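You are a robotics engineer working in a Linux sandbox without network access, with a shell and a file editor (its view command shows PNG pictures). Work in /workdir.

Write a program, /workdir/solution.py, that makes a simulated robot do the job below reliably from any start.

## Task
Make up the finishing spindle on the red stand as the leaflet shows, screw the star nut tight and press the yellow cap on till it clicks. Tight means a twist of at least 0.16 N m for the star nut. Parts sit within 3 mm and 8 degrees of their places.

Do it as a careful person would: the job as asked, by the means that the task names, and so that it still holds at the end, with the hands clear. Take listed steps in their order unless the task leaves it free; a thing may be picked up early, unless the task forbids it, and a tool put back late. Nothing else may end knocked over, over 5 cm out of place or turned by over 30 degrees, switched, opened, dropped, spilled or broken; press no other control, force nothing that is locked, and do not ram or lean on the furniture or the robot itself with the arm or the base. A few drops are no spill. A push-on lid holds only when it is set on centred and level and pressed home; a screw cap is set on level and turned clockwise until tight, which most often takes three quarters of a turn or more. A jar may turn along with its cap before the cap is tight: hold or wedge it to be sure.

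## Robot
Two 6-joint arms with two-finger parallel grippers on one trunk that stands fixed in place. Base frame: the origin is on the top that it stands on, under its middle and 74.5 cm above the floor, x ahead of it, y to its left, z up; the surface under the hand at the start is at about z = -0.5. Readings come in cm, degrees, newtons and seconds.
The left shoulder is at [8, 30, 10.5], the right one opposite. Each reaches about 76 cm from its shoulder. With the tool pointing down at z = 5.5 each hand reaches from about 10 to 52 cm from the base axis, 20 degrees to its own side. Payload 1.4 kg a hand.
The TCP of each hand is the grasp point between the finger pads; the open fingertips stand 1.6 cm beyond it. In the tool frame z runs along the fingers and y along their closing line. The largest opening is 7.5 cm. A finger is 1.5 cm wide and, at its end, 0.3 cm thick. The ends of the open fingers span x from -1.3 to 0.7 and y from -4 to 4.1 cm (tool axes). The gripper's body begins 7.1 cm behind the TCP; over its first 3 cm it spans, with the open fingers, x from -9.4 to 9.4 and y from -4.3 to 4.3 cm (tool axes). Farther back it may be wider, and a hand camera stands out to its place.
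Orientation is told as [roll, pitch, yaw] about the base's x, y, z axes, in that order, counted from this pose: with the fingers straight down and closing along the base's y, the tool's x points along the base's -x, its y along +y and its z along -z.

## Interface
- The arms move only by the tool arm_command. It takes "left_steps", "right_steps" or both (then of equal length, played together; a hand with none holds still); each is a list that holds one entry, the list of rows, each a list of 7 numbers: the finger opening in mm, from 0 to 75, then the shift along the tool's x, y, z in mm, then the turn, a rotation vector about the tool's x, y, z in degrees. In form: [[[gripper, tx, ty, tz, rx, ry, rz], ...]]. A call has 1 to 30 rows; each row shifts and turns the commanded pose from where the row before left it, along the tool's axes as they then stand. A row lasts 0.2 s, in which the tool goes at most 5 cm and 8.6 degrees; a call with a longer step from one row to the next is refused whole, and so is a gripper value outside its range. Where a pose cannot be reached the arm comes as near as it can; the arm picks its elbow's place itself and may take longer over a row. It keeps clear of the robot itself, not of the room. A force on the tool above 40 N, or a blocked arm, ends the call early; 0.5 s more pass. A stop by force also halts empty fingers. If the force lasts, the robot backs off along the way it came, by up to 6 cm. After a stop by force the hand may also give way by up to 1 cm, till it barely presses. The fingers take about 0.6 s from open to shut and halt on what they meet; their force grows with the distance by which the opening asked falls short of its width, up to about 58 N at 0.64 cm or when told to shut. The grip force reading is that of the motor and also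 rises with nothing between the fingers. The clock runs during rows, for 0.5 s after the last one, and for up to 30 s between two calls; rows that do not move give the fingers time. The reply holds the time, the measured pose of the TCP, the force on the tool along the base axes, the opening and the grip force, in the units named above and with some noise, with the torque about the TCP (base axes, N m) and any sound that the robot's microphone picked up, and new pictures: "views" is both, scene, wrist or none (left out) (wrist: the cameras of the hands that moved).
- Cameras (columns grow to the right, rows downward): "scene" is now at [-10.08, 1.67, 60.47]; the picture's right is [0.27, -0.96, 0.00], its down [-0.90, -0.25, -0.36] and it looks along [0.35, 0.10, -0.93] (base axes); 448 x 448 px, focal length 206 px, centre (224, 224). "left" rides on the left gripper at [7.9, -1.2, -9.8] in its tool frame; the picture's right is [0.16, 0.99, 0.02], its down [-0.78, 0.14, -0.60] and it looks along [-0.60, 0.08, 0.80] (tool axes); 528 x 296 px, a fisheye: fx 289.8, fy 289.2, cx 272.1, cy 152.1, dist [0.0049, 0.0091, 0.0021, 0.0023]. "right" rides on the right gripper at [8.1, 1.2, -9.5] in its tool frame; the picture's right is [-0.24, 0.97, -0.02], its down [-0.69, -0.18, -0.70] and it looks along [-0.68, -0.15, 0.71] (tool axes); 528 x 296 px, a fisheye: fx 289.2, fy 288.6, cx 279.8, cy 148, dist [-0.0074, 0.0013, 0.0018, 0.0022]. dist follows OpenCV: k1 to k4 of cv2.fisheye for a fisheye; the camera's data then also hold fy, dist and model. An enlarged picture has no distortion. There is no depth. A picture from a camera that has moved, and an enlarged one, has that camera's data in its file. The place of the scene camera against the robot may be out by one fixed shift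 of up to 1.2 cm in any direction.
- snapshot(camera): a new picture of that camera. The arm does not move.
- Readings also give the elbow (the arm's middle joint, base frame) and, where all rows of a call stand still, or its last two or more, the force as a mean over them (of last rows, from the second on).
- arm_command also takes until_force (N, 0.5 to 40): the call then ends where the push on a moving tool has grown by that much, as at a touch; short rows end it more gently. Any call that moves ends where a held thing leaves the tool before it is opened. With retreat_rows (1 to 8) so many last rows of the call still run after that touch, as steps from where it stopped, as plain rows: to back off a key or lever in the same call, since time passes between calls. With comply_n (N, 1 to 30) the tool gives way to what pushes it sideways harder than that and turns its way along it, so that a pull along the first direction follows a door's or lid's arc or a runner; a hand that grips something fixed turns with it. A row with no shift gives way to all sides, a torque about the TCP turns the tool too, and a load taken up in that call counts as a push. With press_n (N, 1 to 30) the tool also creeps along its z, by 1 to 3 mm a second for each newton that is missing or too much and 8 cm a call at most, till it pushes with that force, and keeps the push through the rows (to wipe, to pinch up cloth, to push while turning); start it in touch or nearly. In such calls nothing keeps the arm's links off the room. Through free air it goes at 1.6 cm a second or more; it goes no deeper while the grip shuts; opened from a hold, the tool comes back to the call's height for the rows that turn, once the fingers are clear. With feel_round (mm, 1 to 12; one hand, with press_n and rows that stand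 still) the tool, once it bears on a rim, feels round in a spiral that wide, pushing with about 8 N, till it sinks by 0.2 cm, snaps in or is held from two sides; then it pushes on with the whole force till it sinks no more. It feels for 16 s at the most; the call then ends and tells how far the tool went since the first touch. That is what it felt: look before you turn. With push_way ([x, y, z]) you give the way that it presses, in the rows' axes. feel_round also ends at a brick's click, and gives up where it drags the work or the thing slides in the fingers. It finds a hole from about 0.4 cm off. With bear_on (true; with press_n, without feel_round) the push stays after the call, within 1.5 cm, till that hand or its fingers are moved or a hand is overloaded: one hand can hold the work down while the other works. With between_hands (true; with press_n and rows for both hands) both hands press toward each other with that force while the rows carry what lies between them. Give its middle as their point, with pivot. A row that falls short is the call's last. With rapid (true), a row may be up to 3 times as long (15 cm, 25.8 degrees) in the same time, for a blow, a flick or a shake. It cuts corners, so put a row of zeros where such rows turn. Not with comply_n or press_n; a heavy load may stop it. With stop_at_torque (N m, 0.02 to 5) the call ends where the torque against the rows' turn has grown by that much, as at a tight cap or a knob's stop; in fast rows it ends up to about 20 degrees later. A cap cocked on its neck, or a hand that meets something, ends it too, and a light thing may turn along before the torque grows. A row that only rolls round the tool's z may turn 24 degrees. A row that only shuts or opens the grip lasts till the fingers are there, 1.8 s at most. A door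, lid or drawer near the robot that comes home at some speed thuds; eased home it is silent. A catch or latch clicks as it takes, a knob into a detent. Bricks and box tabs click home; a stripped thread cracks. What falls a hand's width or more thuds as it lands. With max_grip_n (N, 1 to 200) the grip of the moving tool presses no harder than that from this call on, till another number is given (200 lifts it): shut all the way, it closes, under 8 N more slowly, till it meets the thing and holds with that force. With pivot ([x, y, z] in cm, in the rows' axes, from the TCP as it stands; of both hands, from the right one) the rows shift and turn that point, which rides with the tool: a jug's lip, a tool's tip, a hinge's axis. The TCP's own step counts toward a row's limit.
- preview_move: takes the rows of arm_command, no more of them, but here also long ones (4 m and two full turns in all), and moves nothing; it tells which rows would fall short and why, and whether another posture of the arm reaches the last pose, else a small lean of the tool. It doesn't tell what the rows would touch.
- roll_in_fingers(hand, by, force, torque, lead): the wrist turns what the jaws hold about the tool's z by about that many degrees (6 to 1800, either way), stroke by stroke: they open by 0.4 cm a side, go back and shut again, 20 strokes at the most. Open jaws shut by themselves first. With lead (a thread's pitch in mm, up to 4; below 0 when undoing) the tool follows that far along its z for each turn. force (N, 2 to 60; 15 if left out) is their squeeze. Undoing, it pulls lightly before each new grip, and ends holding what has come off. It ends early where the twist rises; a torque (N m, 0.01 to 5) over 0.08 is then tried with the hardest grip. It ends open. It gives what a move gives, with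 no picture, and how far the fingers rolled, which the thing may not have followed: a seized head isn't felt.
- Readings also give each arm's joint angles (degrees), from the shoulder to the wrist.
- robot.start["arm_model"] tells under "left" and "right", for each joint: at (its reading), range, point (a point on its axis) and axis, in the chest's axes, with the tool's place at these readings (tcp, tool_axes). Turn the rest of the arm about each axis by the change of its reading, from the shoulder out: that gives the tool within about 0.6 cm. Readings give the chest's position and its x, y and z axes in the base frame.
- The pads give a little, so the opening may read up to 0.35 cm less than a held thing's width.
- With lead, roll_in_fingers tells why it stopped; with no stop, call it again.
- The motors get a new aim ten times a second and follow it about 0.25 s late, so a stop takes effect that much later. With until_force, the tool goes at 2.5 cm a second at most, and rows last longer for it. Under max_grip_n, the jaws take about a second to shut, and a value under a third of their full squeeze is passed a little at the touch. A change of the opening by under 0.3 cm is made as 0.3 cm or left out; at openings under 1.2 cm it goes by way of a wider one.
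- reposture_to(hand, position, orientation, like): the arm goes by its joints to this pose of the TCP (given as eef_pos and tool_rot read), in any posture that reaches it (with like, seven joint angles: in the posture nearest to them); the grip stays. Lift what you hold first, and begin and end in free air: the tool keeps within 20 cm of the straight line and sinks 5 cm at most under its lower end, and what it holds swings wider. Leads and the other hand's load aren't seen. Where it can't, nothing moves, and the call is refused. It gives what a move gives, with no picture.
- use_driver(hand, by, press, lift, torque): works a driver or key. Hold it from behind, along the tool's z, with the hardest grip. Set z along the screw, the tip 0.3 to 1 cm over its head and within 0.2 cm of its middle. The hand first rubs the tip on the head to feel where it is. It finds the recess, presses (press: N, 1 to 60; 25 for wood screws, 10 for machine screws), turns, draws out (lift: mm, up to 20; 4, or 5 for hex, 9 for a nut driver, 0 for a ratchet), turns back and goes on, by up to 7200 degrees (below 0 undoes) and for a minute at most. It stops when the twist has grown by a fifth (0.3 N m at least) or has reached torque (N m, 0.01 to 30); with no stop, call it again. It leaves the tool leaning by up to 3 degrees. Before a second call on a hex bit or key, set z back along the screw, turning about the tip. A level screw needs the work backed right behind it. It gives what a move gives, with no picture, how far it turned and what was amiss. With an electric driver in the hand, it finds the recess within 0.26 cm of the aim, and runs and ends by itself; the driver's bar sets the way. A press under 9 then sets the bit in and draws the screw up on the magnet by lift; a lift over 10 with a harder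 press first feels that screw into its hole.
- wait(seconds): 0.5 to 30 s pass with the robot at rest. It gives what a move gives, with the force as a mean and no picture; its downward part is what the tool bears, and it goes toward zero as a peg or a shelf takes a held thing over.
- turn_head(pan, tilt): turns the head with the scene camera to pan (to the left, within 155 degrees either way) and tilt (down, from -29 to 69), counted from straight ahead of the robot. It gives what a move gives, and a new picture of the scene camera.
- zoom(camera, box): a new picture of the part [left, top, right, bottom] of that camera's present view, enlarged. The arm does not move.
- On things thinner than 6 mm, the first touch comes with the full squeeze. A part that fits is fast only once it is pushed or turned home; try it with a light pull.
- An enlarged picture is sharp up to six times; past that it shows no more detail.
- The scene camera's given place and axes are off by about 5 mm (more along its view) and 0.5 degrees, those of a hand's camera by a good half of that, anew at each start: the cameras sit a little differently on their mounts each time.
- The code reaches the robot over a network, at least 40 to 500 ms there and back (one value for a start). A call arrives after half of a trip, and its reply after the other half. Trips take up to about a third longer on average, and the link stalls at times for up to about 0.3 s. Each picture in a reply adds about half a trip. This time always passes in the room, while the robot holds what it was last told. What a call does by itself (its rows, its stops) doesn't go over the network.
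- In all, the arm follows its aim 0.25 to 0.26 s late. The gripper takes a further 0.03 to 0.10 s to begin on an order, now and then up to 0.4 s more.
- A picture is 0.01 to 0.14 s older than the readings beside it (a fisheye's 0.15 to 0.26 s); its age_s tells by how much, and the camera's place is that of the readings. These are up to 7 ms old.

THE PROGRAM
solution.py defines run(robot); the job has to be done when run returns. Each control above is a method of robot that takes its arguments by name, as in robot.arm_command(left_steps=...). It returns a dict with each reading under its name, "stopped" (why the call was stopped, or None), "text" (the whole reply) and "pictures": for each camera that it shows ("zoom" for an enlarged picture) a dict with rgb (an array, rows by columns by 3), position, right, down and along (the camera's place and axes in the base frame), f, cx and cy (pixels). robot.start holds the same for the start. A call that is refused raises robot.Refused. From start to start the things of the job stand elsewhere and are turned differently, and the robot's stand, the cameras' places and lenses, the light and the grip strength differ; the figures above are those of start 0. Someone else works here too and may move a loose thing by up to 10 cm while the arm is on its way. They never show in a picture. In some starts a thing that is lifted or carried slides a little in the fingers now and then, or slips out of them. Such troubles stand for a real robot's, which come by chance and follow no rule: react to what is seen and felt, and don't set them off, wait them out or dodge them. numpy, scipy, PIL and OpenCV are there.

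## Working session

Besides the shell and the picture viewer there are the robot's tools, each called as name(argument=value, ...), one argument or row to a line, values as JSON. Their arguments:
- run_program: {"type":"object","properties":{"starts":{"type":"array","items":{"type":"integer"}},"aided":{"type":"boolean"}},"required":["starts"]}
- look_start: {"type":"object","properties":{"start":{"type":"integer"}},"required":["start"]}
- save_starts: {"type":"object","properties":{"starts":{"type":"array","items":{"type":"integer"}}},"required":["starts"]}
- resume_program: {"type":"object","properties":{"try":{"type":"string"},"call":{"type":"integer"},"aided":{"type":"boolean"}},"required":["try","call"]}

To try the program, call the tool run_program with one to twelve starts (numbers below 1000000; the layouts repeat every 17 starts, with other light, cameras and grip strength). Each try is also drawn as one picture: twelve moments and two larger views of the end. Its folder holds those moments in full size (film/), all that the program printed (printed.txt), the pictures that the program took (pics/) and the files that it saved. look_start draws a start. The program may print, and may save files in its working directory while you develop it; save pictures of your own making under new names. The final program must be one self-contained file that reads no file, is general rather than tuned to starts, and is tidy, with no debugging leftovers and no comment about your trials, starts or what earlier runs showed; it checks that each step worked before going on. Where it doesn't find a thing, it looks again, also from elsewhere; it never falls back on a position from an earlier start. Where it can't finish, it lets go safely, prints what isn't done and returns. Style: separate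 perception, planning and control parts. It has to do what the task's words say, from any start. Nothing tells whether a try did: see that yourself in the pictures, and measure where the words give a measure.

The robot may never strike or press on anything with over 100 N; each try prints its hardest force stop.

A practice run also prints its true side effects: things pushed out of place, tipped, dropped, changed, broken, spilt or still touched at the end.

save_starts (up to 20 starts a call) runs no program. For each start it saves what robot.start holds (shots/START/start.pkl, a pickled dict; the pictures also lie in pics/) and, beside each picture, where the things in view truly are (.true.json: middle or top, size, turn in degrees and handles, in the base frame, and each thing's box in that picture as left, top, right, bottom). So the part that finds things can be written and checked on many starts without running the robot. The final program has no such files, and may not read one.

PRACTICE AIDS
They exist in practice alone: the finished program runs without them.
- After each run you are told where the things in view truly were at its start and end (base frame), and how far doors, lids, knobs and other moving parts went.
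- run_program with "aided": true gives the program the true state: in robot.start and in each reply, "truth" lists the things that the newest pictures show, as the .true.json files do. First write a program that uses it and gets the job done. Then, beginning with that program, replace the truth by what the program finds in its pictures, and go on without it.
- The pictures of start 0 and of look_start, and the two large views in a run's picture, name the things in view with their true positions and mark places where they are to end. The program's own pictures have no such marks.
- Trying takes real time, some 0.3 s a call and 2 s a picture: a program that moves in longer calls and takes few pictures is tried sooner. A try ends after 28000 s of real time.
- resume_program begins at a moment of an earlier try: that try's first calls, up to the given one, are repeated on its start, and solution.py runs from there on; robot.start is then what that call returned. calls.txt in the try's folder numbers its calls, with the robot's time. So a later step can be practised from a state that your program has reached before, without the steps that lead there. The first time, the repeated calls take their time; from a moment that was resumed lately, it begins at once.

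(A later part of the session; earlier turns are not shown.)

```bash
cd /workdir && ls dev && wc -l dev/*.py && cat dev/build.sh
```

```text
a_geometry.py
b_fitting.py
base0.py
build.sh
c_shapes.py
d_arm.py
d_cal.py
d_dims.py
d_dims2.py
d_err.py
d_finger.py
d_hand.py
d_m.py
d_p1.py
d_p2.py
d_s1.py
d_s2.py
d_s3.py
d_stand.py
d_tip.py
d_util.py
e_world.py
f_sight.py
f_survey.py
g_planning.py
h_control.py
i_job.py
kin0.py
s1.pkl
tipobs.pkl
x1.py
x2.py
x3.py
x4.py
x_arm.py
x_base.py
z_dev.py
   227 dev/a_geometry.py
   236 dev/b_fitting.py
    38 dev/base0.py
   121 dev/c_shapes.py
    16 dev/d_arm.py
    21 dev/d_cal.py
    39 dev/d_dims.py
    28 dev/d_dims2.py
    29 dev/d_err.py
    42 dev/d_finger.py
    14 dev/d_hand.py
    15 dev/d_m.py
    24 dev/d_p1.py
    10 dev/d_p2.py
    17 dev/d_s1.py
    25 dev/d_s2.py
    25 dev/d_s3.py
    40 dev/d_stand.py
    34 dev/d_tip.py
    33 dev/d_util.py
   102 dev/e_world.py
    28 dev/f_sight.py
   139 dev/f_survey.py
   239 dev/g_planning.py
   172 dev/h_control.py
   149 dev/i_job.py
    17 dev/kin0.py
    17 dev/x1.py
    18 dev/x2.py
    18 dev/x3.py
    20 dev/x4.py
   140 dev/x_arm.py
    42 dev/x_base.py
    57 dev/z_dev.py
  2192 total
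#!/bin/sh
# usage: build.sh [harness]  (dev build);  build.sh final
cd /workdir/dev
P="a_*.py b_*.py c_*.py e_*.py f_*.py g_*.py h_*.py i_*.py"
if [ "$1" = final ]; then cat $P > ../solution.py; else cat $P z_dev.py $1 > ../solution.py; fi
python -m py_compile ../solution.py
```

```bash
cd /workdir && cat dev/a_geometry.py dev/b_fitting.py
```

```text
import copy
import itertools
from dataclasses import dataclass, field, replace

import cv2
import numpy as np
from scipy import ndimage
from scipy.sparse.csgraph import shortest_path
from scipy.spatial import ConvexHull
from scipy.spatial.transform import Rotation

# ======================================================================================
# Geometry (cm and degrees, base frame)
# ======================================================================================

UP = np.array([0.0, 0.0, 1.0])
TOOL_DOWN = np.diag([-1.0, 1.0, -1.0])
HANDS = ("left", "right")


def unit(v):
    return v / np.maximum(np.linalg.norm(v, axis=-1, keepdims=True), 1e-12)


def wrap(angle, period=360.0):
    return (angle + period / 2) % period - period / 2


def turn(axis, degrees):
    """Rotation matrices about the x (0), y (1) or z (2) axis."""
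    a = np.radians(np.asarray(degrees, float))
    i, j = (axis + 1) % 3, (axis + 2) % 3
    m = np.zeros(a.shape + (3, 3))
    m[..., axis, axis] = 1
    m[..., i, i] = m[..., j, j] = np.cos(a)
    m[..., j, i] = np.sin(a)
    m[..., i, j] = -np.sin(a)
    return m


def from_rotvec(degrees):
    return cv2.Rodrigues(np.radians(np.asarray(degrees, float)))[0]


def to_rotvec(matrix):
    return Rotation.from_matrix(matrix).as_rotvec(degrees=True)


def angle_between(a, b):
    return float(np.degrees(np.arccos(np.clip(unit(a) @ unit(b), -1, 1))))


def bearing(v):
    return np.degrees(np.arctan2(v[..., 1], v[..., 0]))


def heading(degrees):
    a = np.radians(np.asarray(degrees, float))
    return np.stack([np.cos(a), np.sin(a), np.zeros_like(a)], -1)


@dataclass
class Pose:
    p: np.ndarray
    R: np.ndarray = field(default_factory=lambda: np.eye(3))

    def __call__(self, points):
        return np.asarray(points) @ self.R.T + self.p

    def __matmul__(self, other):
        return Pose(self(other.p), self.R @ other.R)

    def inverse(self):
        return Pose(-self.R.T @ self.p, self.R.T)

    def shifted(self, shift):
        return Pose(self.p + shift, self.R)

    def turned(self, rotvec, about):
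        R = from_rotvec(rotvec)
        return Pose(about + R @ (self.p - about), R @ self.R)

    def towards(self, other, share):
        R = self.R @ from_rotvec(share * to_rotvec(self.R.T @ other.R))
        return Pose(self.p + share * (other.p - self.p), R)

    def steps_to(self, other, length, angle):
        count = 1 + int(max(np.linalg.norm(other.p - self.p) / length,
                            np.linalg.norm(to_rotvec(self.R.T @ other.R)) / angle))
        return [self.towards(other, (i + 1) / count) for i in range(count)]

    @property
    def yaw(self):
        return float(bearing(self.R[:, 0]))

    @property
    def axis(self):
        return self.R[:, 2]


class Kinematics:
    """One arm in closed form. Joints: swing, shoulder, elbow, wrist pitch, wrist yaw, roll."""

    SHOULDER_OUT, SHOULDER_UP = 2.0, 10.5
    UPPER, FORE, FORE_KINK, WRIST = 26.4, 25.224, 13.76, 7.4
    TCP_FROM_WRIST = np.array([4.4, 0.0, 16.63])

    def __init__(self, hand):
        side = 1 if hand == "left" else -1
        self.base = np.array([6.0, 30.0 * side, 0.0])
        swing = (-173, 148) if hand == "left" else (-148, 173)
        self.low = np.array([swing[0], -88, 18, -88, -88, -118.0])
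        self.high = np.array([swing[1], 118, 175, 88, 88, 118.0])

    def joints(self, p, R):
        """Joint angles for tool poses; NaN where the wrist is out of reach."""
        wrist = p - R @ self.TCP_FROM_WRIST - self.base
        swing = bearing(wrist)
        m = turn(2, -swing) @ R
        pitch = np.arctan2(m[..., 0, 2], m[..., 2, 2])
        yaw = np.degrees(np.arcsin(np.clip(-m[..., 1, 2], -1, 1)))
        roll = np.degrees(np.arctan2(m[..., 1, 0], m[..., 1, 1]))
        out = np.hypot(wrist[..., 0], wrist[..., 1]) - self.SHOULDER_OUT - self.WRIST * np.sin(pitch)
        up = wrist[..., 2] - self.SHOULDER_UP - self.WRIST * np.cos(pitch)
        cosine = (out ** 2 + up ** 2 - self.UPPER ** 2 - self.FORE ** 2) / (2 * self.UPPER * self.FORE)
        bend = np.arccos(np.where(np.abs(cosine) <= 1, cosine, np.nan))
        shoulder = np.degrees(
            np.arctan2(out, up) - np.arctan2(self.FORE * np.sin(bend), self.UPPER + self.FORE * np.cos(bend)))
        elbow = np.degrees(bend) + self.FORE_KINK
        return np.stack([swing, shoulder, elbow, wrap(np.degrees(pitch) - shoulder - elbow), yaw, roll], -1)

    def along(self, poses):
        return self.joints(np.array([pose.p for pose in poses]), np.array([pose.R for pose in poses]))

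    def margin(self, q):
        """Degrees left to the nearest joint limit."""
        return np.nan_to_num(np.minimum(q - self.low, self.high - q).min(-1), nan=-90.0)

    def chain(self, q):
        """Shoulder, elbow, wrist pitch joint, wrist centre, TCP and the tool's axes."""
        out = heading(q[..., 0])

        def link(degrees):
            a = np.radians(degrees)[..., None]
            return out * np.sin(a) + UP * np.cos(a)

        pitch = q[..., 1] + q[..., 2] + q[..., 3]
        shoulder = self.base + self.SHOULDER_OUT * out + self.SHOULDER_UP * UP
        elbow = shoulder + self.UPPER * link(q[..., 1])
        knuckle = elbow + self.FORE * link(q[..., 1] + q[..., 2] - self.FORE_KINK)
        wrist = knuckle + self.WRIST * link(pitch)
        R = turn(2, q[..., 0]) @ turn(1, pitch) @ turn(0, q[..., 4]) @ turn(2, q[..., 5])
        return shoulder, elbow, knuckle, wrist, wrist + R @ self.TCP_FROM_WRIST, R

    def pose(self, q):
        return Pose(*self.chain(q)[4:])

    def torques(self, q, point, force, moment=(0.0, 0.0, 0.0)):
        """Joint torques (N m) with which the hand exerts a force at a point, and a moment."""
        shoulder, elbow, knuckle, wrist, _, R = self.chain(q)
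        across = heading(q[0] + 90)
        axes = np.array([UP, across, across, across, unit(np.cross(across, R[:, 2])), R[:, 2]])
        levers = (point - np.array([self.base, shoulder, elbow, knuckle, wrist, wrist])) / 100
        return (axes * (np.cross(levers, force) + moment)).sum(1)


ARMS = {hand: Kinematics(hand) for hand in HANDS}


def hand_axes(azimuth, tilt):
    """Tool axes with a level closing line and the fingers leaning by tilt towards azimuth."""
    return turn(2, azimuth) @ turn(1, -np.asarray(tilt, float)) @ TOOL_DOWN


class View:
    """A picture with its camera."""

    def __init__(self, picture):
        self.rgb = picture["rgb"]
        axes = np.column_stack([picture["right"], picture["down"], picture["along"]])
        u, _, vt = np.linalg.svd(axes)
        self.pose = Pose(np.array(picture["position"], float), u @ vt)
        self.f = np.array([picture["f"], picture.get("fy", picture["f"])], float)
        self.centre = np.array([picture["cx"], picture["cy"]], float) - 0.5
        self.dist = picture["dist"] if picture.get("model") == "fisheye" else None
        self.size = np.array(self.rgb.shape[1::-1])

    def seen_from(self, pose):
        view = copy.copy(self)
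        view.pose = pose
        return view

    def halved(self):
        view = copy.copy(self)
        view.size, view.f, view.centre = self.size // 2, self.f / 2, (self.centre - 0.5) / 2
        view.rgb = cv2.resize(self.rgb, tuple(view.size), interpolation=cv2.INTER_AREA)
        return view

    def _bent(self, angle):
        return angle * (1 + sum(k * angle ** (2 * i + 2) for i, k in enumerate(self.dist)))

    def project(self, points):
        c = (np.asarray(points, float) - self.pose.p) @ self.pose.R
        if self.dist is None:
            return c[..., :2] / np.maximum(c[..., 2:], 1e-3) * self.f + self.centre
        angle = np.arctan2(np.linalg.norm(c[..., :2], axis=-1, keepdims=True), c[..., 2:])
        return unit(c[..., :2]) * self._bent(angle) * self.f + self.centre

    def rays(self, pixels):
        m = (np.asarray(pixels, float) - self.centre) / self.f
        if self.dist is None:
            return unit(np.concatenate([m, np.ones_like(m[..., :1])], -1)) @ self.pose.R.T
        angle = bent = np.linalg.norm(m, axis=-1, keepdims=True)
        for _ in range(5):
            angle = angle + bent - self._bent(angle)
        return np.concatenate([unit(m) * np.sin(angle), np.cos(angle)], -1) @ self.pose.R.T

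    def on_level(self, pixels, z):
        rays = self.rays(pixels)
        return self.pose.p + rays * (z - self.pose.p[2]) / np.minimum(rays[..., 2:], -1e-3)

    def shows(self, pixels, border=0):
        return np.all((pixels >= border) & (pixels <= self.size - 1 - border), axis=-1)

    def pixels_per_cm(self, point):
        return self.f[0] / max((point - self.pose.p) @ self.pose.axis, 1e-3)


# ======================================================================================
# Perception: shapes and how they are fitted to the edges in a picture
# ======================================================================================


def polygon(radius, corners, start=0.0, at=(0.0, 0.0)):
    return radius * heading(start + np.arange(corners) * 360.0 / corners)[:, :2] + at


def lifted(points, z):
    return np.column_stack([points, np.full(len(points), float(z))])


def hidden_by(planes, points, eye):
    """Which lines of sight from points to eye pass through a convex solid."""
    depth = points @ planes[:, :3].T + planes[:, 3] + 0.01
    slope = (eye - points) @ planes[:, :3].T
    cross = -depth / np.where(np.abs(slope) < 1e-9, 1e-9, slope)
    enter = np.where(slope < 0, cross, 0).max(1)
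    leave = np.where(slope >= 0, cross, 1).min(1)
    return np.maximum(enter, 0) < np.minimum(leave, 1)


class Shape:
    """Convex solids about an upright axis, and the edges that a camera can see on them."""

    def __init__(self):
        self.solids, self.sides, self.edges = [], [], []

    def line(self, a, b, count):
        share = (np.arange(count)[:, None] + 0.5) / count
        self.edges.append(np.hstack([a + share * (b - a), np.tile((b - a) / count, (count, 1))]))
        return self

    def loop(self, corners, z, count):
        corners = lifted(corners, z)
        for a, b in zip(corners, np.roll(corners, -1, 0)):
            self.line(a, b, count)
        return self

    def circle(self, radius, z, count, at=(0.0, 0.0), arc=(0.0, 360.0)):
        step = (arc[1] - arc[0]) / count
        angles = arc[0] + (np.arange(count) + 0.5) * step
        self.edges.append(np.hstack([radius * heading(angles) + [*at, z],
                                     radius * np.radians(step) * heading(angles + 90)]))
        return self

    def block(self, lower, z0, upper, z1, count=0):
        lower, upper = lifted(lower, z0), lifted(upper, z1)
        self.solids.append(np.unique(ConvexHull(np.vstack([lower, upper])).equations.round(6), axis=0))
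        for a, b in zip(lower, upper) if count else ():
            self.line(a, b, count)
        return self

    def barrel(self, r0, z0, r1, z1, count=0, at=(0.0, 0.0)):
        if count:
            self.sides.append((np.array([*at, 0.0]), r0, z0, r1, z1, count))
        return self.block(polygon(r0, 24, at=at), z0, polygon(r1, 24, at=at), z1)

    def add(self, other, z):
        self.solids += [planes - np.outer(planes[:, 2], [0, 0, 0, z]) for planes in other.solids]
        self.sides += [(at, r0, z0 + z, r1, z1 + z, count) for at, r0, z0, r1, z1, count in other.sides]
        self.edges += [edges + [0, 0, z, 0, 0, 0] for edges in other.edges]
        return self

    def all_edges(self, eye):
        edges = list(self.edges)
        for at, r0, z0, r1, z1, count in self.sides:
            sight = eye - at
            cosine = (r0 + (r1 - r0) * (sight[2] - z0) / (z1 - z0)) / max(np.hypot(*sight[:2]), 1e-6)
            share = (np.arange(count)[:, None] + 0.5) / count
            for sign in (-1, 1):
                out = heading(bearing(sight) + sign * np.degrees(np.arccos(np.clip(cosine, -1, 1))))
                a, b = at + r0 * out + z0 * UP, at + r1 * out + z1 * UP
                along = (b - a) / count * (abs(cosine) < 1)
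                edges.append(np.hstack([a + share * (b - a), np.tile(along, (count, 1))]))
        return np.vstack(edges)

    def visible(self, points, eye):
        seen = np.ones(len(points), bool)
        for planes in self.solids:
            seen[seen] = ~hidden_by(planes, points[seen], eye)
        return seen

    def outline(self, eye):
        """Points on the visible edges, and the stretch of edge that each stands for."""
        edges = self.all_edges(eye)
        edges = edges[self.visible(edges[:, :3], eye)]
        return edges[:, :3], edges[:, 3:]


@dataclass
class Sighting:
    """A shape where a picture shows it. Support is the share of its outline that lies on edges."""

    shape: Shape
    pose: Pose
    scale: float
    support: float = 0.0

    def point(self, z):
        return self.pose.p + self.pose.axis * z * self.scale

    def nudged(self, step):
        pose = self.pose.turned(step[3:6], self.pose.p).shifted(step[:3])
        return replace(self, pose=pose, scale=self.scale * (1 + step[6]))


class Edges:
    """The edges in one view. Screens are convex solids known to stand in the line of sight."""

    def __init__(self, view, screens=(), blur=1.0):
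        self.view, self.screens = view, screens
        tone = cv2.GaussianBlur(view.rgb.astype(np.float32), (0, 0), blur)
        level = 32 * (cv2.GaussianBlur(tone, (0, 0), 7) + 25)
        self.gx, self.gy = cv2.Scharr(tone, -1, 1, 0) / level, cv2.Scharr(tone, -1, 0, 1) / level
        xx, yy, xy = (self.gx ** 2).sum(2), (self.gy ** 2).sum(2), (self.gx * self.gy).sum(2)
        self.floor = max(3.5 * np.sqrt(np.percentile(xx + yy, 35)), 0.012 / blur)
        strongest = cv2.dilate(xx + yy, np.ones((2 * int(blur + 0.5) + 1,) * 2, np.uint8))
        self.grain = np.dstack([xx - yy, 2 * xy]) / (0.5 * (xx + yy + strongest) + self.floor ** 2)[..., None]

    def trace(self, sighting, border=2):
        """The visible outline: points, pixels, normals in the picture and lengths in pixels."""
        view = self.view
        points, along = sighting.shape.outline(sighting.pose.inverse()(view.pose.p) / sighting.scale)
        points, along = sighting.pose(points * sighting.scale), along * sighting.scale @ sighting.pose.R.T
        pixels = view.project(points)
        tangent = view.project(points + along / 2) - view.project(points - along / 2)
        length = np.linalg.norm(tangent, axis=1)
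        keep = view.shows(pixels, border) & (length > 1e-3)
        for planes in self.screens:
            keep &= ~hidden_by(planes, points, view.pose.p)
        return points[keep], pixels[keep], unit(tangent[keep, ::-1] * [1, -1]), length[keep]

    @staticmethod
    def sample(image, pixels):
        flat = pixels.astype(np.float32).reshape(1, -1, 2)
        values = [cv2.remap(image, flat[:, first:first + 32000], None, cv2.INTER_LINEAR)
                  for first in range(0, flat.shape[1], 32000)]
        return np.concatenate(values, 1).reshape(pixels.shape[:-1] + image.shape[2:])

    @staticmethod
    def doubled(normals):
        return np.column_stack([normals[:, 0] ** 2 - normals[:, 1] ** 2, 2 * normals[:, 0] * normals[:, 1]])

    def rated(self, sighting):
        _, pixels, normals, length = self.trace(sighting)
        if len(pixels) < 12:
            return replace(sighting, support=0.0)
        agreement = (self.sample(self.grain, pixels) * self.doubled(normals)).sum(1)
        return replace(sighting, support=float(np.average(agreement, weights=np.sqrt(length))))

    def slid(self, sighting, reach, level=False):
        """The sighting moved across the view, by up to reach, to where its outline matches best."""
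        points, pixels, normals, length = self.trace(sighting, -60)
        if len(pixels) < 12:
            return replace(sighting, support=0.0)
        middle = points.mean(0)
        span = int(min(reach * self.view.pixels_per_cm(middle), 220)) + 1
        pad = span + 61
        grain = [cv2.copyMakeBorder(self.grain[..., k], pad, pad, pad, pad, cv2.BORDER_CONSTANT) for k in (0, 1)]
        weights = self.doubled(normals) * (np.sqrt(length) / np.sqrt(length).sum())[:, None]
        score = np.zeros((2 * span + 1,) * 2, np.float32)
        for (u, v), weight in zip(np.rint(pixels).astype(int) + pad - span, weights):
            for k in (0, 1):
                cv2.scaleAdd(grain[k][v:v + 2 * span + 1, u:u + 2 * span + 1], weight[k], score, score)
        _, best, _, place = cv2.minMaxLoc(score)
        pixel = self.view.project(middle) + np.array(place) - span
        if level:
            moved = self.view.on_level(pixel, middle[2])
        else:
            moved = self.view.pose.p + self.view.rays(pixel) * np.linalg.norm(middle - self.view.pose.p)
        return replace(sighting, pose=sighting.pose.shifted(moved - middle), support=best)

    def offsets(self, pixels, normals, reach):
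        """How far along each normal the nearest clear edge lies, and how clear it is."""
        steps = np.arange(-reach - 0.5, reach + 0.75, 0.5)
        across = pixels[:, None] + steps[:, None] * normals[:, None]
        tangents = normals[:, None, ::-1] * [1, -1]
        gx, gy = (sum(self.sample(g, across + k * tangents) for k in (-1.5, 0, 1.5)) / 3 for g in (self.gx, self.gy))
        nx, ny = normals[:, None, :1], normals[:, None, 1:]
        rise = np.linalg.norm(gx * nx + gy * ny, axis=2)
        skew = np.linalg.norm(gx * ny - gy * nx, axis=2)[:, 1:-1]
        before, here, after = rise[:, :-2], rise[:, 1:-1], rise[:, 2:]
        clear = here ** 2 / (here ** 2 + self.floor ** 2 + 9 * skew ** 2) * ((here >= before) & (here > after))
        pick = (clear * np.sqrt(here) * np.exp(-(steps[1:-1] / reach) ** 2)).argmax(1)
        before, here, after, clear = (a[np.arange(len(pick)), pick] for a in (before, here, after, clear))
        fine = 0.25 * (after - before) / np.maximum(2 * here - before - after, 1e-9)
        return steps[1:-1][pick] + np.clip(fine, -0.25, 0.25), clear

    def equations(self, sighting, reach):
        """Weighted linear equations for the step (shift, turn, growth) that puts the outline on the edges."""
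        points, pixels, normals, length = self.trace(sighting)
        if len(pixels) < 12:
            return np.zeros((0, 7)), np.zeros(0)
        offset, clear = self.offsets(pixels, normals, reach)
        pull = np.stack([((self.view.project(points + 1e-3 * e) - pixels) * normals).sum(1) / 1e-3
                         for e in np.eye(3)], 1)
        arm = points - sighting.pose.p
        rows = np.column_stack([pull, np.radians(np.cross(arm, pull)), (arm * pull).sum(1)])
        weight = clear * np.sqrt(np.minimum(length / 4, 1) / (1 + (offset / (0.35 * reach)) ** 2)) / 0.6
        return rows * weight[:, None], offset * weight


def refine(sighting, pictures, freedom, reaches=(4, 3, 2, 2, 1.5, 1.5)):
    """Fit a sighting to the edges of some pictures. Freedom: likely error in x, y, z, the turns and the scale."""
    freedom = np.asarray(freedom, float)
    total = np.zeros(7)
    for reach in reaches:
        rows, offsets = (np.concatenate(a) for a in zip(*(edges.equations(sighting, reach) for edges in pictures)))
        rows = rows * freedom
        step = np.linalg.solve(rows.T @ rows + np.eye(7), rows.T @ offsets - total)
        total += step
        sighting = sighting.nudged(step * freedom)
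    return replace(sighting, support=float(np.mean([edges.rated(sighting).support for edges in pictures])))


def best_of(sightings):
    return max(sightings, key=lambda sighting: sighting.support)


def search(view, guesses, reach, freedom, screens=(), level=False):
    """Slide every guess over a half-size picture, then fit the most promising ones at full size."""
    coarse, fine = Edges(view.halved(), screens), Edges(view, screens)
    rough = sorted((coarse.slid(guess, reach, level) for guess in guesses), key=lambda found: -found.support)
    return best_of([refine(refine(found, [coarse], freedom, (5, 4, 3, 2)), [fine], freedom) for found in rough[:4]])


def variations(guess, view, depths=(0,), nods=(0,), leans=(0,), spins=(0,)):
    """A guess nearer and farther, tipped towards the camera and sideways, and spun about its axis."""
    ray = unit(guess.pose.p - view.pose.p)
    across = unit(np.cross(ray, guess.pose.axis))
    ahead = np.cross(guess.pose.axis, across)
    return [guess.nudged([*(depth * ray), *(nod * across + lean * ahead + spin * guess.pose.axis), 0])
            for depth, nod, lean, spin in itertools.product(depths, nods, leans, spins)]
```

```bash
cd /workdir && cat dev/c_shapes.py dev/e_world.py dev/f_sight.py
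```

```text
def ring_shape(radius, height):
    shape = Shape().barrel(radius, 0, radius, height, 4)
    return shape.circle(radius, 0, 48).circle(radius, height, 48).circle(1.0, height, 28)


def wheel_shape(radius, face):
    shape = Shape().barrel(radius, 0.3, radius, 1.9, 6).barrel(radius, 1.9, face, 2.2).barrel(2.39, 2.2, 2.39, 3.8, 8)
    shape.circle(radius, 0.3, 64).circle(radius, 1.9, 64).circle(face, 2.22, 64)
    return shape.circle(2.39, 2.2, 48).circle(2.39, 3.8, 64).loop(polygon(1.01, 6), 3.8, 6)


def nut_shape():
    shape = Shape().barrel(1.3, 0, 1.3, 2.0).circle(0.6, 2.0, 20)
    for angle in range(0, 360, 60):
        at, arc = 1.72 * heading(angle)[:2], (angle - 105, angle + 105)
        shape.barrel(0.635, 0.7, 0.635, 2.0, 4, at).circle(0.635, 2.0, 10, at, arc).circle(0.635, 0.7, 10, at, arc)
    return shape


def cap_shape():
    shape = Shape().barrel(1.1, 0, 1.1, 1.6, 8).barrel(1.1, 1.6, 0.7, 2.0)
    return shape.circle(1.1, 0, 32).circle(1.1, 1.6, 32).circle(0.7, 2.0, 24)


def shaft_shape(length):
    """The six-sided shaft with its thread. The origin is the tip."""
    wide, narrow = polygon(0.985, 6), polygon(0.64, 6)
    shape = Shape().block(wide, -length, wide, -3.93, 24).loop(wide, -3.93, 5).block(wide, -3.93, narrow, -3.44, 4)
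    shape.barrel(0.59, -3.44, 0.59, -0.2, 20).barrel(0.59, -0.2, 0.5, 0)
    return shape.circle(0.59, -3.44, 24).circle(0.59, -0.2, 24).circle(0.5, 0, 32)


def stand_shape():
    wide, top = polygon(6.5 * 2 ** 0.5, 4, 45), polygon(6.1 * 2 ** 0.5, 4, 45)
    shape = Shape().block(wide, 0.4, wide, 0.95).block(wide, 0.95, top, 1.4)
    shape.loop(wide, 0.5, 16).loop(wide, 0.95, 16).loop(top, 1.4, 16)
    for at in polygon(5 * 2 ** 0.5, 4, 45):
        bolt = polygon(0.7, 6, 30, at)
        shape.block(bolt, 1.4, bolt, 1.85).loop(bolt, 1.4, 2).loop(bolt, 1.85, 2)
    shape.barrel(4.0, 1.4, 2.6, 2.6).circle(4.0, 1.4, 32).circle(2.6, 2.6, 32)
    shape.barrel(1.8, 2.6, 1.8, COLLAR).circle(1.8, 2.6, 32).circle(1.8, COLLAR, 32)
    return shape.add(shaft_shape(TIP - COLLAR), TIP)


def spindle_shape(stack):
    """The upper end of the spindle with what of the stack reaches up to it. The origin is the tip."""
    shape, z = shaft_shape(12), COLLAR - TIP
    for kind in stack:
        if z > -11:
            shape.add(kind.shape, z)
        z += kind.height
    return shape


def fingers_shape(opening):
    """The outline of both fingers as the hand's camera sees it, in the tool frame."""
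    corners = np.array([[0.59, 2.03, -4.19], [0.59, 0.77, -1.2], [0.58, 0.56, 0.02], [0.59, 0.28, 1.55],
                        [0.52, 0.02, 1.58], [-0.59, 0.0, 1.47], [-3.1, 0.09, -1.28]]) + [0, opening / 2, 0]
    shape = Shape()
    for finger in (corners, corners * [1, -1, 1]):
        for a, b, count in zip(finger, finger[1:], (14, 10, 10, 4, 8, 14)):
            shape.line(a, b, count)
    return shape


def leaflet_shape():
    """The leaflet's border and the lines between its panels, one unit wide, from the middle of its lower edge."""
    shape = Shape().loop(on_leaflet(np.array([[0, 0], [1, 0], [1, 1], [0, 1]]))[:, :2], 0, 40)
    for across in PANEL_COLUMNS[1:-1]:
        shape.line(*on_leaflet(np.array([[across, PANEL_ROWS[0]], [across, PANEL_ROWS[-1]]])), 20)
    for down in PANEL_ROWS[:-1]:
        shape.line(*on_leaflet(np.array([[PANEL_COLUMNS[0], down], [PANEL_COLUMNS[-1], down]])), 20)
    return shape


def on_leaflet(shares):
    """Points in the leaflet's frame for shares of the page's width and height, counted from its upper left corner."""
    return np.stack([shares[..., 0] - 0.5, 1 - shares[..., 1], 0 * shares[..., 0]], -1) * LEAFLET_SIZE


@dataclass(frozen=True, eq=False)
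class Kind:
    """A kind of part at nominal size, with its origin in the middle of its underside.

    At face (radius, height) it has its colour, relative to the mat's grey.
    It is gripped across grip_radius, with the fingers' lowest corner at fingertip, best with them leaning by tilt.
    """

    name: str
    shape: Shape
    radius: float
    height: float
    face: tuple
    colour: tuple
    grip_radius: float
    fingertip: tuple
    tilt: float
    force: float = 45

    @property
    def six_sided(self):
        return self is NUT or self in WHEELS


COLLAR, TIP = 3.0, 23.1
FLANGE = Kind("flange", ring_shape(2.59, 0.8), 2.6, 0.8, (1.8, 0.8), (1.4, 1.4, 1.4), 2.6, (-0.15, 0, 0.05), 36)
SHORT_SPACER = Kind("short spacer", ring_shape(1.69, 1.4), 1.7, 1.4, (1.35, 1.4), (1.5, 1.25, 0.55), 1.7, (-0.2, 0, 0.1), 36)
LONG_SPACER = Kind("long spacer", ring_shape(1.69, 2.2), 1.7, 2.2, (1.35, 2.2), (0.4, 0.65, 1.3), 1.7, (-0.2, 0, 0.5), 36)
DRUM = Kind("scouring drum", wheel_shape(5.0, 4.6), 5.0, 3.8, (3.9, 2.2), (1.6, 1.6, 1.7), 2.1, (-0.2, 0, 2.35), 36)
BRISTLE = Kind("bristle wheel", wheel_shape(5.95, 5.7), 6.0, 3.8, (4.6, 2.2), (0.3, 0.25, 0.25), 2.1, (-0.2, 0, 2.35), 36)
MOP = Kind("calico mop", wheel_shape(5.63, 5.3), 5.6, 3.8, (4.3, 2.2), (1.5, 1.5, 1.35), 2.1, (-0.2, 0, 2.35), 36)
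NUT = Kind("star nut", nut_shape(), 2.4, 2.0, (1.1, 2.0), (0.33, 0.33, 0.35), 2.1, (0.0, 0, 0.2), 32)
CAP = Kind("thread cap", cap_shape(), 1.1, 2.0, (0.5, 2.0), (1.55, 1.3, 0.4), 1.1, (-0.2, 0, 0.35), 26, 15)
WHEELS, SPACERS = (DRUM, BRISTLE, MOP), (SHORT_SPACER, LONG_SPACER)
STAND = stand_shape()
LEAFLET_SIZE = np.array([1.0, 0.714, 0.0])
LEAFLET_SLOPE = 60.0
PANEL_COLUMNS, PANEL_ROWS = np.linspace(0.02, 0.98, 5), np.linspace(0.1, 0.98, 4)
LEAFLET = leaflet_shape()


# ======================================================================================
# Perception: what is known of the bench, and of the robot's own errors
# ======================================================================================


@dataclass(eq=False)
class Part:
    kind: Kind
    pose: Pose

    def overlaps(self, other):
        return np.linalg.norm((self.pose.p - other.pose.p)[:2]) < 0.85 * (self.kind.radius + other.kind.radius)


@dataclass
class World:
    """The stand's x axis points at a corner of its shaft. Stand and parts share one scale."""

    stand: Pose
    scale: float
    leaflet: Sighting = None
    loose: list = field(default_factory=list)
    stack: list = field(default_factory=list)

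    @property
    def table(self):
        return self.stand.p[2]

    @property
    def tip(self):
        return self.stand.p + TIP * self.scale * UP

    @property
    def seat(self):
        """Where the next part comes to rest."""
        return self.stand.p + (COLLAR + sum(kind.height for kind in self.stack)) * self.scale * UP

    def relative(self, point):
        return (point - self.stand.p) / self.scale

    def correct(self, stand, scale):
        """Adopt a better place and size of the stand; all that was found relative to it goes along."""
        for thing in self.loose + [self.leaflet]:
            thing.pose = Pose(stand.p + scale * self.relative(thing.pose.p), thing.pose.R)
        self.leaflet.scale *= scale / self.scale
        self.stand, self.scale = stand, scale


class Calibration:
    """Reconciles the hand cameras' sightings with the scene camera's.

    Unknown are the stand's place, turn and scale, and for each arm the offsets of its joints and their sag.
    """

    SPREAD = np.array([5, 5, 1, 1.5, 0.1] + 2 * [2.5, 2, 2.5, 2.5, 2.5, 2.5, 0.8, 0.8, 0.8])
    ON_TABLE = np.array([0.45, 0.45, 0.1, 0.6, 0.6, np.inf])
    ON_SHAFT = np.array([0.08, 0.08, 0.08, 1.0, 1.0, 1.5])
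    ON_STACK = np.array([0.08, 0.08, 0.12, 1.0, 1.0, np.inf])

    def __init__(self, world, scene_camera):
        self.world = world
        self.scene_camera, self.scene_relative = scene_camera, world.relative(scene_camera)
        self.prior = np.concatenate([world.stand.p, [world.stand.yaw, world.scale], np.zeros(18)])
        self.values = self.prior.copy()
        self.records = {hand: [] for hand in HANDS}

    def scene_shift(self, values=None):
        values = self.values if values is None else values
        return values[:3] + values[4] * self.scene_relative - self.scene_camera

    def joint_error(self, hand, q, values=None):
        """True less read joint angles."""
        own = (self.values if values is None else values)[5:].reshape(2, 9)[HANDS.index(hand)]
        leans = np.sin(np.radians(np.cumsum(q[..., 1:4], -1)))
        loads = leans @ np.array([[0.7, 0, 0], [0.5, 0.8, 0], [0.2, 0.3, 1]])
        return own[:6] + (loads * own[6:]) @ np.eye(6)[1:4]

    def misfit(self, values):
        rows = []
        for hand in (hand for hand in HANDS if self.records[hand]):
            q, eye, sight, axes, landmark, spread = map(np.array, zip(*self.records[hand]))
            *_, tcp, R = ARMS[hand].chain(q + self.joint_error(hand, q, values))
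            place = tcp + np.einsum("nij,nj->ni", R, eye + values[4] * sight) - values[:3] - values[4] * landmark
            axes = R @ axes
            spin = wrap(bearing(axes[..., 0]) - values[3], 60)
            rows.append(np.column_stack([place, np.degrees(axes[:, :2, 2]), spin]) / spread)
        return np.concatenate([(values - self.prior) / self.SPREAD, self.scene_shift(values) / 0.8, *np.vstack(rows)])

    def learn(self, hand, q, eye, seen, landmark, spread):
        """Take in a sighting (seen, and the eye that saw it, in the tool frame) at the read joint angles q."""
        sight = (seen.p - eye) / self.world.scale
        self.records[hand].append((q, eye, sight, seen.R, self.world.relative(landmark), spread))
        for round_ in range(5):
            misfit = self.misfit(self.values)
            weight = 1 / np.sqrt(1 + (misfit / 3) ** 2 * (round_ > 0))
            weight[:len(self.prior) + 3] = 1
            slopes = np.column_stack([(self.misfit(self.values + 1e-3 * step) - misfit) / 1e-3
                                      for step in np.diag(self.SPREAD)])
            self.values -= self.SPREAD * np.linalg.lstsq(slopes * weight[:, None], misfit * weight, rcond=None)[0]
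        self.world.correct(Pose(self.values[:3].copy(), turn(2, self.values[3])), self.values[4])


# ======================================================================================
# Perception: close views from a hand's camera
# ======================================================================================


def sight_fingers(view, opening):
    guess = Sighting(fingers_shape(opening), Pose(np.zeros(3)), 1.0)
    edges = Edges(view, blur=0.8)
    found = best_of([refine(edges.slid(near, 0.7), [edges], [0.3, 0.3, 0.3, 0, 0, 0, 0])
                     for near in variations(guess, view, depths=(-1, -0.5, 0, 0.5, 1))])
    return found if found.support > 0.45 else guess


def sight_close(view, guess, doubt, spins=(0,), screens=()):
    """A thing that stands upright within about doubt (cm) of the guess."""
    depths = np.linspace(-doubt, doubt, 2 * int(doubt / 0.6) + 1 + 2 * (doubt < 0.6))
    leans = (-4, 0, 4) if doubt > 2 else (0,)
    freedom = [1, 1, 1, 0.5 + doubt, 0.5 + doubt, 4, 0]
    return search(view, variations(guess, view, depths, leans, leans, spins), doubt + 0.5, freedom, screens)


def sight_held(view, guess):
    """A part in the fingers, where it may have slid or swivelled."""
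    spins = (-12, 0, 12) if guess.shape is NUT.shape else (0,)
    guesses = variations(guess, view, (-1, -0.5, 0, 0.5, 1), range(-16, 17, 4), spins=spins)
    return search(view, guesses, 1.5, [1, 1, 1, 4, 4, 4, 0])
```

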